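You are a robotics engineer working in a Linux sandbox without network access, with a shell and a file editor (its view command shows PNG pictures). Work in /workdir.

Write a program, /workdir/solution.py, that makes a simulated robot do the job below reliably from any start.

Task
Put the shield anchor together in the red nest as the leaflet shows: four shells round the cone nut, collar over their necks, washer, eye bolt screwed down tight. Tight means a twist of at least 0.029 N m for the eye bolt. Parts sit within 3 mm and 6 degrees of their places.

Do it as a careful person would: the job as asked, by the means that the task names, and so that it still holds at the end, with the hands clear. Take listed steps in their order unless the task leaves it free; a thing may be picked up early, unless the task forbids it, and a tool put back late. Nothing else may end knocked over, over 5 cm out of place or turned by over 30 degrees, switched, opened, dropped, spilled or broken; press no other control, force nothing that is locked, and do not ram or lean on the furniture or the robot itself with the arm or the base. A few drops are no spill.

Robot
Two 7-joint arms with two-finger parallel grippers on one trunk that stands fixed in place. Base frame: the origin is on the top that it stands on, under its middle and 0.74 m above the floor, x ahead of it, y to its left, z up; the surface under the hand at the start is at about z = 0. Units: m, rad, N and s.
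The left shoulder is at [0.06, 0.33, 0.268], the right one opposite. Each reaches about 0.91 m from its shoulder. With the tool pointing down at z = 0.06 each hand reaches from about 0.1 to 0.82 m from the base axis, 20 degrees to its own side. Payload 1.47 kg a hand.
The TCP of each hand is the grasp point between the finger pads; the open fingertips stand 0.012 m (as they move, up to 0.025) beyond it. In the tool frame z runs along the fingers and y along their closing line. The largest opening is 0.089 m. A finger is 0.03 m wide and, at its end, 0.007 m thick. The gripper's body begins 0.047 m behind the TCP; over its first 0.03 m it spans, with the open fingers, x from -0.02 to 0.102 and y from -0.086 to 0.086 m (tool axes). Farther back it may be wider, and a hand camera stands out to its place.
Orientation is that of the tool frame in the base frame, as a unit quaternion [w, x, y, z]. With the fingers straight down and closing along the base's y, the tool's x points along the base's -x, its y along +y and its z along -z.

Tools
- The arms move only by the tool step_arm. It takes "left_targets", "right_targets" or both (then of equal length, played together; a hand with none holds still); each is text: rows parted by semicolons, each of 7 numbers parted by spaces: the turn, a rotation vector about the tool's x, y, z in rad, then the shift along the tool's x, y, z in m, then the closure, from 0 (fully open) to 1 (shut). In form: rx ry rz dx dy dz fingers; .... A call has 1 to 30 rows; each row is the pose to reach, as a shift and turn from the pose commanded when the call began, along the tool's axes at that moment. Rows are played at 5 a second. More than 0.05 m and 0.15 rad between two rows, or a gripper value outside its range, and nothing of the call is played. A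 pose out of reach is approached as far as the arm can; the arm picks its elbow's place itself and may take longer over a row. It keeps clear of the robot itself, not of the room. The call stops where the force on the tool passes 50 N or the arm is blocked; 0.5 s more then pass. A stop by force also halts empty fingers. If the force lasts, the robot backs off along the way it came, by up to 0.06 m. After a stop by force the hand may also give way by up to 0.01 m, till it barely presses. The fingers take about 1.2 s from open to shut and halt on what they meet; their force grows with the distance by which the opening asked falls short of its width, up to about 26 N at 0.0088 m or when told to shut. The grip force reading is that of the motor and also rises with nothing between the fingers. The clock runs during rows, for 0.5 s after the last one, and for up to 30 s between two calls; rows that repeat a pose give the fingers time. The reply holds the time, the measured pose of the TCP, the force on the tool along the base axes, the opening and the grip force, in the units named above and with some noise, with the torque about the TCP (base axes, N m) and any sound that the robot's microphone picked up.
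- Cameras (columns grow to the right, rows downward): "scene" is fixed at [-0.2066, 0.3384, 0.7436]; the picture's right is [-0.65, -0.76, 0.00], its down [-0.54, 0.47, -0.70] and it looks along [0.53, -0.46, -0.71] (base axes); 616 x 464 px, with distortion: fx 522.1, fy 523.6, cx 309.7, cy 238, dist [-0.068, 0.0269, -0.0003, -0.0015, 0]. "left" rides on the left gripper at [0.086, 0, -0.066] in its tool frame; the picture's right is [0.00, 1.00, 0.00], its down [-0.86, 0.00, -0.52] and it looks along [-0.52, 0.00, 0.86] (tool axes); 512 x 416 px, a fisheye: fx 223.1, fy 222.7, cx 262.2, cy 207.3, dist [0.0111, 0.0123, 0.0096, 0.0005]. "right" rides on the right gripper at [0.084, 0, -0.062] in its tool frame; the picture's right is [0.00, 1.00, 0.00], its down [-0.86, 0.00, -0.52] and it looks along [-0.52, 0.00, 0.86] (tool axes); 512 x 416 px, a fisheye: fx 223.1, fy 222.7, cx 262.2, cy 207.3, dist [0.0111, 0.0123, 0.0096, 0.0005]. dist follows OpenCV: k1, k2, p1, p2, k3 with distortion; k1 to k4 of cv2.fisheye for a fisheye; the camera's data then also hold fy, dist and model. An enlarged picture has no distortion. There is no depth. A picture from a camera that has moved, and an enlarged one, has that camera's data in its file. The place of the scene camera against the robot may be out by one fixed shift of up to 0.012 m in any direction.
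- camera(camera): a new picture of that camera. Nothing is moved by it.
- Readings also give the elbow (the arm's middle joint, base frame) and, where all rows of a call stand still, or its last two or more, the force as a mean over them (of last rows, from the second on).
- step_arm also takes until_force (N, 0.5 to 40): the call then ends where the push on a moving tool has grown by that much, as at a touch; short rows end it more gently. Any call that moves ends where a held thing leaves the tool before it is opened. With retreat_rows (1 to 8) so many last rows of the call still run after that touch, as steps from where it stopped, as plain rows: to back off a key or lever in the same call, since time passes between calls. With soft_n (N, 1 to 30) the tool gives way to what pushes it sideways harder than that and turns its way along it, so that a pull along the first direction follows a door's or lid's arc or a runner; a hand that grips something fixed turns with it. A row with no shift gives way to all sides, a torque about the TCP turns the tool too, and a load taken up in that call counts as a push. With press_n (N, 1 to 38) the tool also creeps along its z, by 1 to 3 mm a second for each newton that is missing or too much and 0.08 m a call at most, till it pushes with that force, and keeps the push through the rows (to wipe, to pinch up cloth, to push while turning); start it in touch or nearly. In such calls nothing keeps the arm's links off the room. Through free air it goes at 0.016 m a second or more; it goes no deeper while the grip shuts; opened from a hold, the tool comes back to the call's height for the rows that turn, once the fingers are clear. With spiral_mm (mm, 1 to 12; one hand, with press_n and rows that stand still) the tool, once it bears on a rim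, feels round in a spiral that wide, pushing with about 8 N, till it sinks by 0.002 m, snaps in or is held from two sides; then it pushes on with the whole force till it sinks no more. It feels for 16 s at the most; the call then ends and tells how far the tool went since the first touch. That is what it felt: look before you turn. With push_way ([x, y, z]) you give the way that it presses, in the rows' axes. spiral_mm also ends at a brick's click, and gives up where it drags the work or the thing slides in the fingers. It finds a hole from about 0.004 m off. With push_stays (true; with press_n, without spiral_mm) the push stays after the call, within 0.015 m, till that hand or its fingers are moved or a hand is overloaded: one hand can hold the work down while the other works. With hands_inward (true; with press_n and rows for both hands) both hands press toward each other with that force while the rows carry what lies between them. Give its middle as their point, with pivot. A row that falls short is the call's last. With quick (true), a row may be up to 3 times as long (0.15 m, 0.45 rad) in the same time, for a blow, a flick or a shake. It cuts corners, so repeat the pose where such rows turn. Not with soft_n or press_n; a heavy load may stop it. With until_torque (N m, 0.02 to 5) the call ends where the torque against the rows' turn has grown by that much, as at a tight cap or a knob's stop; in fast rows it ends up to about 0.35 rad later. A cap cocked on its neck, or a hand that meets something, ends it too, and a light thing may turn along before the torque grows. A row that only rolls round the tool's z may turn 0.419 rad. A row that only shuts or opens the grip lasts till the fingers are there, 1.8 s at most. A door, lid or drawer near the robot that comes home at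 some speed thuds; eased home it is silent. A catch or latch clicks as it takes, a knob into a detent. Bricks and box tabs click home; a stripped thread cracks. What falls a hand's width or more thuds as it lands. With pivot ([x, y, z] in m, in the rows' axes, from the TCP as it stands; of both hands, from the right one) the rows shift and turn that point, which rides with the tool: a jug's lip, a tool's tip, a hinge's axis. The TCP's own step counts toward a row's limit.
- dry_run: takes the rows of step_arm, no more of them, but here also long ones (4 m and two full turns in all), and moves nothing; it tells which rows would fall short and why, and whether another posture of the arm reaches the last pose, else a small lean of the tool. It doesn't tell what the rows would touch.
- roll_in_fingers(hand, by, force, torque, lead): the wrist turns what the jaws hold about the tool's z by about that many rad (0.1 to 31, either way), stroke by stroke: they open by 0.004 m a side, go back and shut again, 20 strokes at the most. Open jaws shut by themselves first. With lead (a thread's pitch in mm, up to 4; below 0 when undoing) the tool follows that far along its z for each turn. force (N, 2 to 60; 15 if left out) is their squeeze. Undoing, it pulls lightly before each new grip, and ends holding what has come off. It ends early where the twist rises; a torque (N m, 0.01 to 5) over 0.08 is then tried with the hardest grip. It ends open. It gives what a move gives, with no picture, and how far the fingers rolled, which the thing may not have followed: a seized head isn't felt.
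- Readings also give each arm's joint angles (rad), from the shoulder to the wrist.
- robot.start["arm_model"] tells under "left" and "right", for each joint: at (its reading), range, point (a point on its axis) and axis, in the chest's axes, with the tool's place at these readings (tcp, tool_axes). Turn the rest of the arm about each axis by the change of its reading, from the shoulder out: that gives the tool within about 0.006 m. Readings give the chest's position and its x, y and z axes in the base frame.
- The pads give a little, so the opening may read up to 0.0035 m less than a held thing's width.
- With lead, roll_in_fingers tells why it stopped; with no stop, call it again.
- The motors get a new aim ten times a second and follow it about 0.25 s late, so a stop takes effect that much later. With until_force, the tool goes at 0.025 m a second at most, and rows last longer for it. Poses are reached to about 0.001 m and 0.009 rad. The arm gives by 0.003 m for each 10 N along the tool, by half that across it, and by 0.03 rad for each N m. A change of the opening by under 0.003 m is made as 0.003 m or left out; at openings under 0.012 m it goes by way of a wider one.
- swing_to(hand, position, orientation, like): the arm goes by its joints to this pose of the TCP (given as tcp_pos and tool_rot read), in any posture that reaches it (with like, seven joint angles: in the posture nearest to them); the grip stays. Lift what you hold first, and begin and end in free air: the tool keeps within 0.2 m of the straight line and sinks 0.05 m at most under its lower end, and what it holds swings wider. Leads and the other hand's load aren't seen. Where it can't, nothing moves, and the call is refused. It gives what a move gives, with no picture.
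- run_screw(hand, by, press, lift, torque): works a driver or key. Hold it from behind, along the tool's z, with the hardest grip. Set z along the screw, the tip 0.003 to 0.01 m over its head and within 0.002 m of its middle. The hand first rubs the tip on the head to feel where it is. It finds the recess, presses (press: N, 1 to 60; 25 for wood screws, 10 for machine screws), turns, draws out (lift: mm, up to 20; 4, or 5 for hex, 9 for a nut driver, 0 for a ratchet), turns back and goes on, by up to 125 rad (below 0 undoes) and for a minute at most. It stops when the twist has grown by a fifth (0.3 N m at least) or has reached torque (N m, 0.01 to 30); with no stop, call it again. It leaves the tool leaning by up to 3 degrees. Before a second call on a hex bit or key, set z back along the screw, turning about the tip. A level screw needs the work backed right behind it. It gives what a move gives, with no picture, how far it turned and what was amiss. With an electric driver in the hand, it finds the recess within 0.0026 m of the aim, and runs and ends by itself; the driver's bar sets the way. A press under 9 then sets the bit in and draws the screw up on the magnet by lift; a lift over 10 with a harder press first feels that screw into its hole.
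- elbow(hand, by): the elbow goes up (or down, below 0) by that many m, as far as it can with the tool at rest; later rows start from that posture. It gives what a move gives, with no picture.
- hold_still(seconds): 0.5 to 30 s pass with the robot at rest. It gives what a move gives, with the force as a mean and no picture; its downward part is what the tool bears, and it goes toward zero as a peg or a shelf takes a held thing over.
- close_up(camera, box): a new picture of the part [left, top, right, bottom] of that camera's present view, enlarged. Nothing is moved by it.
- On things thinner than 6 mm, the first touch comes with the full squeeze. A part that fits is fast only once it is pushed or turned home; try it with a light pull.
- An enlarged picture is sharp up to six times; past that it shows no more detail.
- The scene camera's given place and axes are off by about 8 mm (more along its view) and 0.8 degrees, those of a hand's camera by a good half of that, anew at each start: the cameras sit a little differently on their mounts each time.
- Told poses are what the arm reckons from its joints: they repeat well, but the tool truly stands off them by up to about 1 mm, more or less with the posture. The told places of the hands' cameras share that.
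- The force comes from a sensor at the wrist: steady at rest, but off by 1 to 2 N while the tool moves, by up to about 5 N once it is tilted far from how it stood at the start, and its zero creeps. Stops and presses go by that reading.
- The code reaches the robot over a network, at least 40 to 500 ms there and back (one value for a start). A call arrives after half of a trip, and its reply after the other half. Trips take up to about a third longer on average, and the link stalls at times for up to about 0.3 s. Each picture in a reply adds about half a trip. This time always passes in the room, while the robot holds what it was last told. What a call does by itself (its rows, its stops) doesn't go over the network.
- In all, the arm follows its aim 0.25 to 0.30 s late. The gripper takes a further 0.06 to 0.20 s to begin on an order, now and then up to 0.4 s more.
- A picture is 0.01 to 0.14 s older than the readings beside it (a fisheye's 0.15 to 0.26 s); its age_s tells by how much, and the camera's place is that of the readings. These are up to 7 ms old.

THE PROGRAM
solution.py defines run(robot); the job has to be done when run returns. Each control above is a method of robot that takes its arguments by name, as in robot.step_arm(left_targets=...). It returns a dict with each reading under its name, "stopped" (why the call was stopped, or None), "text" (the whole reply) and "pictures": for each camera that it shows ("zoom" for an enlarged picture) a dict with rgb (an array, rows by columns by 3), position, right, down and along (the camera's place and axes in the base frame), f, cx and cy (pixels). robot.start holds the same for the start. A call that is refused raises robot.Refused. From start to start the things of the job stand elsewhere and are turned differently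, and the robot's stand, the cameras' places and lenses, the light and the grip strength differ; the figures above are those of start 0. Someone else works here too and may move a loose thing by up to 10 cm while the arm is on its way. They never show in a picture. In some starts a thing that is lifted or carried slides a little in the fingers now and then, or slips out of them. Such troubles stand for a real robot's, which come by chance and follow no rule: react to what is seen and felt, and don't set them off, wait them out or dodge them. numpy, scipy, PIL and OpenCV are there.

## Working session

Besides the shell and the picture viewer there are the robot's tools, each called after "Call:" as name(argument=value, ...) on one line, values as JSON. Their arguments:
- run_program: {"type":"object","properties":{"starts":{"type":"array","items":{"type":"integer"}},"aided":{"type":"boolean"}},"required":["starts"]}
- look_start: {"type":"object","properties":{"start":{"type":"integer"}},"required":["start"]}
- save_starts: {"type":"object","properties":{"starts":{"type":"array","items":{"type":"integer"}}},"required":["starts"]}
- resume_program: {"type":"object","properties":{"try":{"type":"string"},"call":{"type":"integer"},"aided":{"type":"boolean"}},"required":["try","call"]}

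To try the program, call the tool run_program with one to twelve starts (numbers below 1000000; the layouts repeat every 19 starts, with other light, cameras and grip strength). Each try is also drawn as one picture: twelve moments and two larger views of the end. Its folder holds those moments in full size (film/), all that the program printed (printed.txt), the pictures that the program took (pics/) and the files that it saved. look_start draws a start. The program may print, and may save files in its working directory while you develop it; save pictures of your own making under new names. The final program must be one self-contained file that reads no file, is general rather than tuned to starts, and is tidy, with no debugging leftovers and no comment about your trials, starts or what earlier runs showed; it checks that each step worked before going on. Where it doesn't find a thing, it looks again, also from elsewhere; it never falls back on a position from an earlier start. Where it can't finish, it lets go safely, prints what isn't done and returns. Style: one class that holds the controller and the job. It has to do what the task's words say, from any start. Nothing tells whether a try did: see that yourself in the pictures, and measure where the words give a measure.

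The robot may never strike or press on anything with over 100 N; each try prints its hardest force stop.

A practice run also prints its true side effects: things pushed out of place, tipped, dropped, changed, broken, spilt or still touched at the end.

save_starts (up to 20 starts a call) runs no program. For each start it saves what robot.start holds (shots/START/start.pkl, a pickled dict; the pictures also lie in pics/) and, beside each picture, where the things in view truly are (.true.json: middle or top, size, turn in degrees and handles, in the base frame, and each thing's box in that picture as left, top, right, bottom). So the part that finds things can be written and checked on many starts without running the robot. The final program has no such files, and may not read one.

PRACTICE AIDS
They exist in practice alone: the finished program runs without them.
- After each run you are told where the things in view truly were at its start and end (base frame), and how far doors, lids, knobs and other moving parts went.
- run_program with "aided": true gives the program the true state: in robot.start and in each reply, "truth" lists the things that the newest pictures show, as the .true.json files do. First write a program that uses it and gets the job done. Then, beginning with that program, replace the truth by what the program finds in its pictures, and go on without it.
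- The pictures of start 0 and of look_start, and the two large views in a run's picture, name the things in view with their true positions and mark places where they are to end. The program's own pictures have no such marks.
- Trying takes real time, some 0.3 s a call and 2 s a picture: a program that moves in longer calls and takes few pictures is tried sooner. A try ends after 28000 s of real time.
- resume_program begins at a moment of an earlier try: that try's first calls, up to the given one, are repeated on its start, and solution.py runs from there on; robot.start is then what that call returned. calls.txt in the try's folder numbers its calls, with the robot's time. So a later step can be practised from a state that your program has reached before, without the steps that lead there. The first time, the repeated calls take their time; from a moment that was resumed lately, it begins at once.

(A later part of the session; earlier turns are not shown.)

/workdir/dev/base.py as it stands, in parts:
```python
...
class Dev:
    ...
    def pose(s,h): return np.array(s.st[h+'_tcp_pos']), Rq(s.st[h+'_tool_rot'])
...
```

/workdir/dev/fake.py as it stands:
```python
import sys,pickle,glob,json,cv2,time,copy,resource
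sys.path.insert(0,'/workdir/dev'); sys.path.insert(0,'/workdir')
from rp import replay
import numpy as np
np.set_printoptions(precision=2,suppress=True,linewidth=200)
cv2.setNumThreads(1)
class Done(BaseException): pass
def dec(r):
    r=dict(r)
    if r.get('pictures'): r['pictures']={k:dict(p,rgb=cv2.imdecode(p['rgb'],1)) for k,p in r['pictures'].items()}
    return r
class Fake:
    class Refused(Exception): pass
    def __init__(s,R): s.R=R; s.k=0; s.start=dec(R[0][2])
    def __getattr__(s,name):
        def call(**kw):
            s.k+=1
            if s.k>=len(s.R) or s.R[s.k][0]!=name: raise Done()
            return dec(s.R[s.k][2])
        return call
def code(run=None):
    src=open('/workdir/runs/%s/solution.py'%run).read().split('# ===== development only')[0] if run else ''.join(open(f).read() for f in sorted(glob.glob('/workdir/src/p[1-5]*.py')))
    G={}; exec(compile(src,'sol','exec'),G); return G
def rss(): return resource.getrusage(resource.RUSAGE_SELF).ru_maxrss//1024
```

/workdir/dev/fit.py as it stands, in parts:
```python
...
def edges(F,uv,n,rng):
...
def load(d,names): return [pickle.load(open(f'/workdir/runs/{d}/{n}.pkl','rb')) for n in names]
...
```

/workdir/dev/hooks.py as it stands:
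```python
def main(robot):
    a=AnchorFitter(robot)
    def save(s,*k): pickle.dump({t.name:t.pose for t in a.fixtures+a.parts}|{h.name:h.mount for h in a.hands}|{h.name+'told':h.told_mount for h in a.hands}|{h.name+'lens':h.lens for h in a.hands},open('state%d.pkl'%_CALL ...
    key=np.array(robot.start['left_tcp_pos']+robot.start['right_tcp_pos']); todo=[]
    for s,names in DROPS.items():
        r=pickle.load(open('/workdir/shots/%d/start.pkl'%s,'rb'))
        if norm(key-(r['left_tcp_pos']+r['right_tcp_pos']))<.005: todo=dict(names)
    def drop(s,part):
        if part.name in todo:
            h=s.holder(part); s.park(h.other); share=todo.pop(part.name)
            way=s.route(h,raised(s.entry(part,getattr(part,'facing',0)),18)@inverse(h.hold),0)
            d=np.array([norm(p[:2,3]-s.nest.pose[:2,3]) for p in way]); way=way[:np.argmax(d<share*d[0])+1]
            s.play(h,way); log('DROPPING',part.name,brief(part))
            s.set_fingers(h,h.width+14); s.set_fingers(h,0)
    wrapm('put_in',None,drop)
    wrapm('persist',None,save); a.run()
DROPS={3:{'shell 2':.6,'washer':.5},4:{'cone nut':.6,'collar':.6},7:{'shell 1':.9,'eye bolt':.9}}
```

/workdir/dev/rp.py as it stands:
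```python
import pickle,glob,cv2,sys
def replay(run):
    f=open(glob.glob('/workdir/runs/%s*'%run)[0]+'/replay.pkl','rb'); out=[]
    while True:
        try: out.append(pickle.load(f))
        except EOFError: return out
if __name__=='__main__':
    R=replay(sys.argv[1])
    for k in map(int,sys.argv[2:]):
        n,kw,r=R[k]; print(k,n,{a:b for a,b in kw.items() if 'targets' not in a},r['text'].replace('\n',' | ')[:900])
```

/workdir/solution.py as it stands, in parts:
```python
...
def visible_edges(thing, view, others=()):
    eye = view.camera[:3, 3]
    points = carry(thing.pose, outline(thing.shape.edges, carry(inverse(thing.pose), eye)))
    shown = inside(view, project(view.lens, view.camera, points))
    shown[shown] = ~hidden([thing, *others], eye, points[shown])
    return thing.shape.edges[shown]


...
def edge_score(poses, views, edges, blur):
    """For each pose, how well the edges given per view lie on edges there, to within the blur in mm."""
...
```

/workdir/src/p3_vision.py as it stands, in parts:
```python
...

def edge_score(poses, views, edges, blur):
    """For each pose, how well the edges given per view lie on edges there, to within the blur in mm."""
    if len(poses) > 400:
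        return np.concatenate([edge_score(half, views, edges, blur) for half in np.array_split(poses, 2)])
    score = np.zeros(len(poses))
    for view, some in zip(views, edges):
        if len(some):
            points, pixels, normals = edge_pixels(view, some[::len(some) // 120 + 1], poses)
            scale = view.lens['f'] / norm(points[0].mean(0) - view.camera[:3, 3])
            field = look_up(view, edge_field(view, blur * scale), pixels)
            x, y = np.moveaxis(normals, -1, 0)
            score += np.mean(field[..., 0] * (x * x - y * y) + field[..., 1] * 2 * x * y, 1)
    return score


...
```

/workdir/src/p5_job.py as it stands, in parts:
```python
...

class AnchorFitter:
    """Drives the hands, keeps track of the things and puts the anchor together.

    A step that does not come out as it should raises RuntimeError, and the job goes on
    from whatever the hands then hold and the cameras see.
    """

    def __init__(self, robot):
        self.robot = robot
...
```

View /workdir/v/a.png

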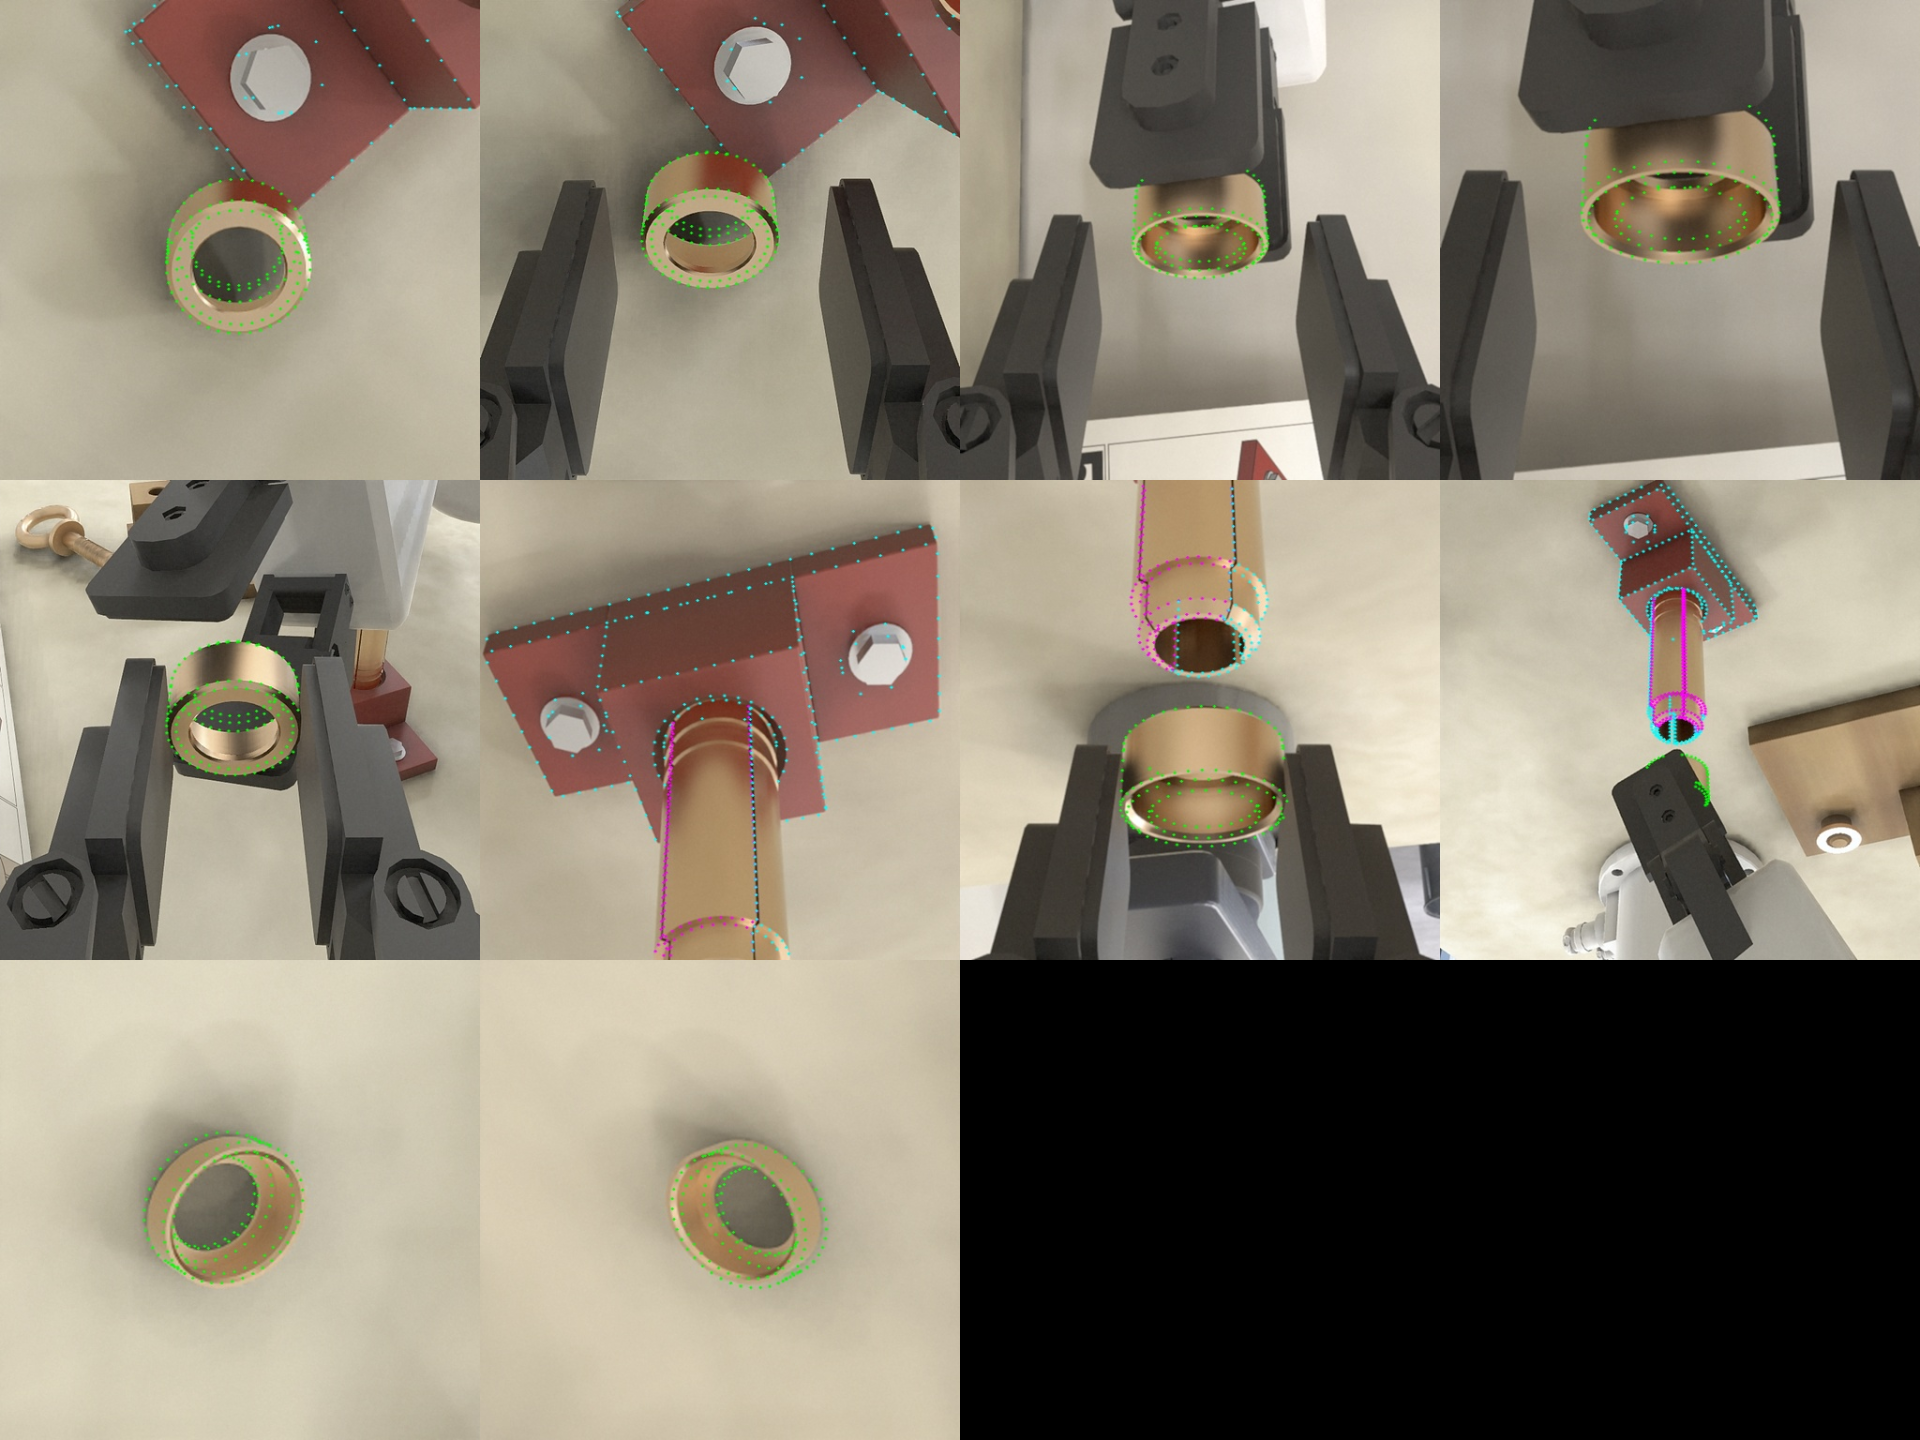

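```bash
cd /workdir && cat > dev/t_collect.py <<'EOF'
# replays a run with its own code and saves the cases of track / slot fit / search
from fake import *
import os
run=sys.argv[1]; G=code(run); rob=Fake(replay(run)); A=G['AnchorFitter']; os.makedirs('/workdir/cases',exist_ok=True)
names={id(v):k for k,v in G.items() if k.isupper()}
def pack(t): return dict(kind=names.get(id(getattr(t,'kind',None))),pose=t.pose,match=getattr(t,'match',0))
def packv(v): return dict(lens=dict(v.lens,rgb=cv2.imencode('.png',np.ascontiguousarray(v.lens['rgb']))[1]),camera=v.camera,drift=v.drift,hands=[(round(2*h.shape.edges[0,1]),h.pose) for h in v.hands])
f=open('/workdir/cases/%s.pkl'%run,'wb')
def save(tag,item,views,others): pickle.dump(dict(tag=tag,k=rob.k,item=pack(item),views=[packv(v) for v in views],others=[pack(o) for o in others if hasattr(o,'kind')]),f); f.flush()
_fit=G['fit']; last=[None]
def fit(things,views,reaches,others=()):
    r=_fit(things,views,reaches,others); last[0]=r
    if reaches==(2.5,1.5,1): save('slot',things[0],r,others)
    return r
G['fit']=fit
_track=G['track']
def track(item,beside,views,others):
    _track(item,beside,views,others)
    if views: save('track',item,last[0],[*beside,*others])
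G['track']=track
_search=G['search']
def search(sort,cells,wide,close,others):
    r=_search(sort,cells,wide,close,others)
    if r.match>.3 and close is not wide: save('search',r,close,others)
    return r
G['search']=search
_ef=G['edge_score']
def es(poses,*a): return _ef(poses,*a) if len(poses)<3000 else np.concatenate([_ef(p,*a) for p in np.array_split(poses,10)])
try: A(rob).run()
except Done: pass
print(run,'stopped at',rob.k,'of',len(rob.R))
EOF
(python dev/t_collect.py 025_start3; python dev/t_collect.py 025_start9) > /tmp/c1.txt 2>&1 &
(python dev/t_collect.py 025_start4; python dev/t_collect.py 025_start13) > /tmp/c2.txt 2>&1 ; wait; tail -n 3 /tmp/c1.txt /tmp/c2.txt; ls -la cases
```

```text
==> /tmp/c1.txt <==
025_start3 stopped at 136 of 606
The shield anchor is together and its eye bolt is tight.
025_start9 stopped at 520 of 521

==> /tmp/c2.txt <==
Trying again, since the collar does not go in.
The shield anchor is together and its eye bolt is tight.
025_start13 stopped at 774 of 775
total 117016
drwxr-xr-x  2 agent agent     4096 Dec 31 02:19 .
drwxr-xr-x 12 agent agent     4096 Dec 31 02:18 ..
-rw-r--r--  1 agent agent 63284338 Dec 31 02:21 025_start13.pkl
-rw-r--r--  1 agent agent 12831366 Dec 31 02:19 025_start3.pkl
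-rw-r--r--  1 agent agent  7267921 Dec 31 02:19 025_start4.pkl
-rw-r--r--  1 agent agent 36425677 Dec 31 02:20 025_start9.pkl
```

```bash
cd /workdir && sed -i "s|^run=sys.argv\[1\]; G=code(run);|run=sys.argv[1]; os.makedirs('/tmp/w'+run,exist_ok=True); os.chdir('/tmp/w'+run); G={}; exec(open('/workdir/runs/%s/solution.py'%run).read(),G); G['snap']=lambda *a:'';|; s|^try: A(rob).run()|try: G['main'](rob)|" dev/t_collect.py
python dev/t_collect.py 025_start3 > /tmp/c1.txt 2>&1 &
python dev/t_collect.py 025_start4 > /tmp/c2.txt 2>&1 ; wait; tail -n 1 /tmp/c1.txt /tmp/c2.txt
cat > dev/cases.py <<'EOF'
from fake import *
def cases(G,run):
    R=G['Record']; f=open('/workdir/cases/%s.pkl'%run,'rb')
    def th(p):
        t=G['thing'](p['kind'],G[p['kind']],p['pose']); t.match=p['match']; return t
    while True:
        try: c=pickle.load(f)
        except EOFError: return
        views=[]
        for v in c['views']:
            lens=dict(v['lens'],rgb=cv2.imdecode(v['lens']['rgb'],1))
            views.append(R(image=G['features'](lens['rgb']),lens=lens,drift=v['drift'],fields={},camera=v['camera'],hands=[R(shape=G['hand_shape'](w),pose=p) for w,p in v['hands']]))
        yield c['tag'],c['k'],th(c['item']),views,[th(o) for o in c['others']]
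EOF
cat > dev/t_proof.py <<'EOF'
from cases import *
G=code(); globals().update({k:v for k,v in G.items() if not k.startswith('__')})
for run in sys.argv[1:]:
    out={}
    for tag,k,item,views,others in cases(G,run):
        E=[visible_edges(item,v,[*others,*v.hands]) for v in views]; n=np.array([len(e) for e in E])
        sc=[np.dot([edge_score(item.pose[None],[v],[e],b)[0] for v,e in zip(views,E)],n)/max(n.sum(),1) for b in (0.15,0.4)]
        out.setdefault((tag,item.name),[]).append('%d:%.0f/%.0f/%.0f'%(k,100*item.match,100*sc[0],100*sc[1]))
    for key in sorted(out): print(run,*key,*out[key])
EOF
python dev/t_proof.py 025_start3 025_start4 > /tmp/p1.txt & python dev/t_proof.py 025_start13 025_start9 > /tmp/p2.txt; wait; cat /tmp/p1.txt /tmp/p2.txt
```

```text
==> /tmp/c1.txt <==
025_start3 stopped at 605 of 606

==> /tmp/c2.txt <==
025_start4 stopped at 670 of 671
025_start3 search BOLT 37:56/77/77 169:55/73/73 308:59/80/80 360:53/73/73 415:58/81/81 452:59/79/79 507:57/80/80 544:55/72/72 595:57/78/78
025_start3 search COLLAR 34:78/59/76 36:43/27/31 37:56/70/70 168:75/54/71 169:60/69/69 305:32/39/43 307:77/46/62 308:63/65/65 359:78/49/64 360:61/65/65 414:76/53/70 415:62/71/71 449:42/44/46 451:77/46/61 452:66/80/80 504:36/40/45 506:75/45/61 507:61/60/60 541:39/40/44 543:76/49/66 544:68/73/73 592:39/42/44 594:75/47/63 595:57/70/70
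025_start3 search NUT 36:80/51/60 37:64/34/34
025_start3 search SHELL 166:80/64/69 169:51/62/62 305:85/65/71 308:67/72/72 449:85/67/73 452:63/48/48 541:66/52/55 544:62/70/70
025_start3 slot SHELL 30:84/68/68 30:88/70/70 30:85/75/75 30:71/55/55 162:20/6/6 162:34/13/13 162:73/74/74 162:72/57/57 301:26/5/5 301:32/13/13 301:22/13/13 301:49/22/22 353:27/6/6 353:36/16/16 353:25/18/18 353:52/22/22 408:20/4/4 408:38/15/15 408:26/16/16 408:51/21/21 445:26/5/5 445:40/16/16 445:29/16/16 445:48/23/23 500:24/7/7 500:36/13/13 500:24/18/18 500:52/21/21 537:21/5/5 537:37/14/14 537:24/14/14 537:49/18/18 588:21/4/4 588:41/14/14 588:31/16/16 588:52/26/26
025_start3 slot WASHER 32:86/106/106 164:87/107/107 303:86/107/107 355:85/107/107 410:86/107/107 447:86/107/107 502:87/107/107 539:85/108/108 590:86/107/107
025_start3 track NUT 42:93/83/101 49:91/94/101 62:90/84/94 70:89/99/121
025_start3 track SHELL 76:82/70/78 84:76/76/82 99:85/80/89 112:88/73/81 120:91/73/76 128:88/77/82 176:94/83/90 184:95/92/97 198:92/88/93 211:92/74/74 219:84/79/88 227:80/88/98 239:86/83/90 252:77/74/85 260:82/70/76 269:92/82/88 315:83/76/84 324:87/82/88 367:42/43/50 371:43/42/50 379:48/46/53 422:36/17/21 459:85/80/87 468:83/80/86 514:28/28/33 551:59/54/62 558:63/55/63 602:40/17/22
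025_start4 search BOLT 34:68/63/63 103:68/65/65 159:68/63/63 412:69/64/64 484:69/63/63 514:70/66/66 544:67/63/63 574:71/65/65 604:68/64/64 634:68/66/66 664:70/65/65
025_start4 search COLLAR 34:42/26/26 36:79/63/72 38:43/30/34 103:45/30/30 105:80/78/86 159:51/42/42 161:79/75/83 163:33/32/34 412:46/30/30 414:78/76/85 416:43/43/43 484:41/28/28 486:78/71/80 488:35/29/29 514:43/29/29 516:80/77/86 518:41/46/46 544:42/32/32 546:79/73/82 548:38/33/33 574:44/31/31 576:79/76/85 578:40/37/37 604:44/18/18 606:78/78/86 608:45/32/32 634:45/29/29 636:79/76/84 638:41/37/37 664:43/27/27 666:78/72/80 668:36/32/32
025_start4 search NUT 34:41/13/13 38:81/64/73 103:33/17/17 107:78/46/46 159:47/24/24 163:75/66/68
025_start4 search SHELL 412:55/43/43 416:80/81/81 484:56/38/38 488:78/74/74 514:43/32/32 518:78/84/84 544:53/35/35 548:79/78/78 574:55/36/36 578:78/78/78 604:40/28/28 608:78/83/83 634:56/35/35 638:79/87/87 664:51/34/34 668:79/79/79
025_start4 slot SHELL 30:82/67/67 30:86/64/64 30:85/66/66 30:84/74/74 99:80/66/66 99:83/61/61 99:84/65/65 99:85/72/72 155:82/69/69 155:85/65/65 155:82/65/65 155:81/72/72 408:27/15/15 408:30/2/2 408:31/2/2 408:79/69/69 480:22/12/12 480:32/6/6 480:34/2/2 480:28/14/14 510:25/14/14 510:22/4/4 510:35/1/1 510:29/15/15 540:25/15/15 540:29/3/3 540:36/5/5 540:23/12/12 570:23/13/13 570:26/6/6 570:33/5/5 570:31/17/17 600:24/14/14 600:29/6/6 600:35/6/6 600:33/15/15 630:23/15/15 630:26/5/5 630:34/2/2 630:30/15/15 660:28/15/15 660:26/6/6 660:33/4/4 660:30/17/17
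025_start4 slot WASHER 32:86/106/106 101:85/105/105 157:88/106/106 410:85/106/106 482:85/105/105 512:88/105/105 542:84/105/105 572:88/105/105 602:84/105/105 632:88/105/105 662:86/105/105
025_start4 track NUT 43:88/81/101 50:89/90/112 69:72/25/26 77:61/26/28 113:89/86/96 121:89/88/95 169:83/90/104 177:88/93/102 192:80/74/84 201:79/53/63 217:85/80/88 225:88/96/116
025_start4 track SHELL 231:70/63/69 239:87/76/80 254:81/88/93 267:70/63/73 275:90/76/83 283:84/86/95 297:64/59/68 310:94/83/91 322:82/84/92 329:76/70/77 337:94/83/86 351:94/91/95 361:90/77/78 368:81/76/82 376:99/87/90 423:93/83/92 431:78/83/98 445:83/85/95 458:86/76/86
025_start13 search BOLT 35:70/87/87 190:69/87/87 482:69/87/87
025_start13 search COLLAR 34:46/42/47 35:57/68/68 37:31/28/32 189:35/28/32 190:40/50/50 210:45/46/51 481:57/50/66 482:59/73/73
025_start13 search NUT 35:60/39/39 37:80/35/43
025_start13 slot SHELL 30:75/72/72 30:83/75/75 30:83/87/87 30:83/79/79 185:10/2/2 185:12/-2/-2 185:83/81/81 185:81/78/78
025_start13 slot WASHER 32:87/102/102 187:86/102/102 479:87/102/102
025_start13 track BOLT 596:69/86/86 604:78/80/80 619:84/82/84 628:81/74/76 646:69/62/67 657:76/75/87 665:79/75/83 670:75/73/81 702:79/78/87 734:79/74/79 770:71/72/80
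025_start13 track COLLAR 304:53/53/65 312:67/62/73 327:64/65/87 333:61/61/79 339:59/65/89 345:63/62/80 353:66/62/82 370:75/72/88 378:65/66/83 386:72/71/88 399:59/52/63 407:66/60/73 415:60/55/68 428:70/65/78 436:66/62/73 444:64/57/65 488:73/83/104 496:77/75/100 511:83/91/117 516:81/76/98 521:74/83/113 530:84/87/116 547:84/92/114 556:81/91/111
025_start13 track NUT 43:75/73/93 49:92/89/95 62:86/79/87 70:90/101/123
025_start13 track SHELL 76:77/67/69 84:71/67/75 99:82/82/89 112:77/67/73 120:86/73/78 128:86/83/93 142:85/87/94 155:90/82/86 218:95/90/96 226:85/87/95 241:82/83/89 254:89/81/91 262:90/82/85 270:90/82/86 284:92/93/99 297:84/84/95
025_start13 track WASHER 561:96/101/121 568:82/82/95 582:86/86/101 591:81/79/87
025_start9 search BOLT 34:66/50/50
025_start9 search COLLAR 34:49/40/40 36:54/49/56 38:33/26/29
025_start9 search NUT 34:48/31/31 38:55/50/52
025_start9 slot SHELL 30:79/74/74 30:72/49/49 30:85/82/82 30:87/75/75
025_start9 slot WASHER 32:90/106/106
025_start9 track BOLT 320:75/86/86 330:82/86/86 344:80/81/85 353:81/75/77 370:82/75/80 381:80/76/87 389:82/80/89 394:80/76/82 430:83/77/88 462:72/64/67 514:67/66/75
025_start9 track COLLAR 244:82/84/103 252:83/94/113 266:88/73/85 275:77/78/90
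025_start9 track NUT 44:78/77/97 51:89/91/99 64:87/82/91 70:85/97/120
025_start9 track SHELL 77:85/74/80 85:72/75/82 100:83/89/98 111:88/77/81 119:72/65/69 127:66/68/74 140:87/87/95 153:88/77/81 160:79/79/87 168:81/83/90 182:86/88/96 195:75/84/95 202:91/79/84 210:92/82/87 225:88/90/97 238:82/77/88
025_start9 track WASHER 281:98/106/130 288:95/104/125 302:93/91/108 311:83/87/102
```

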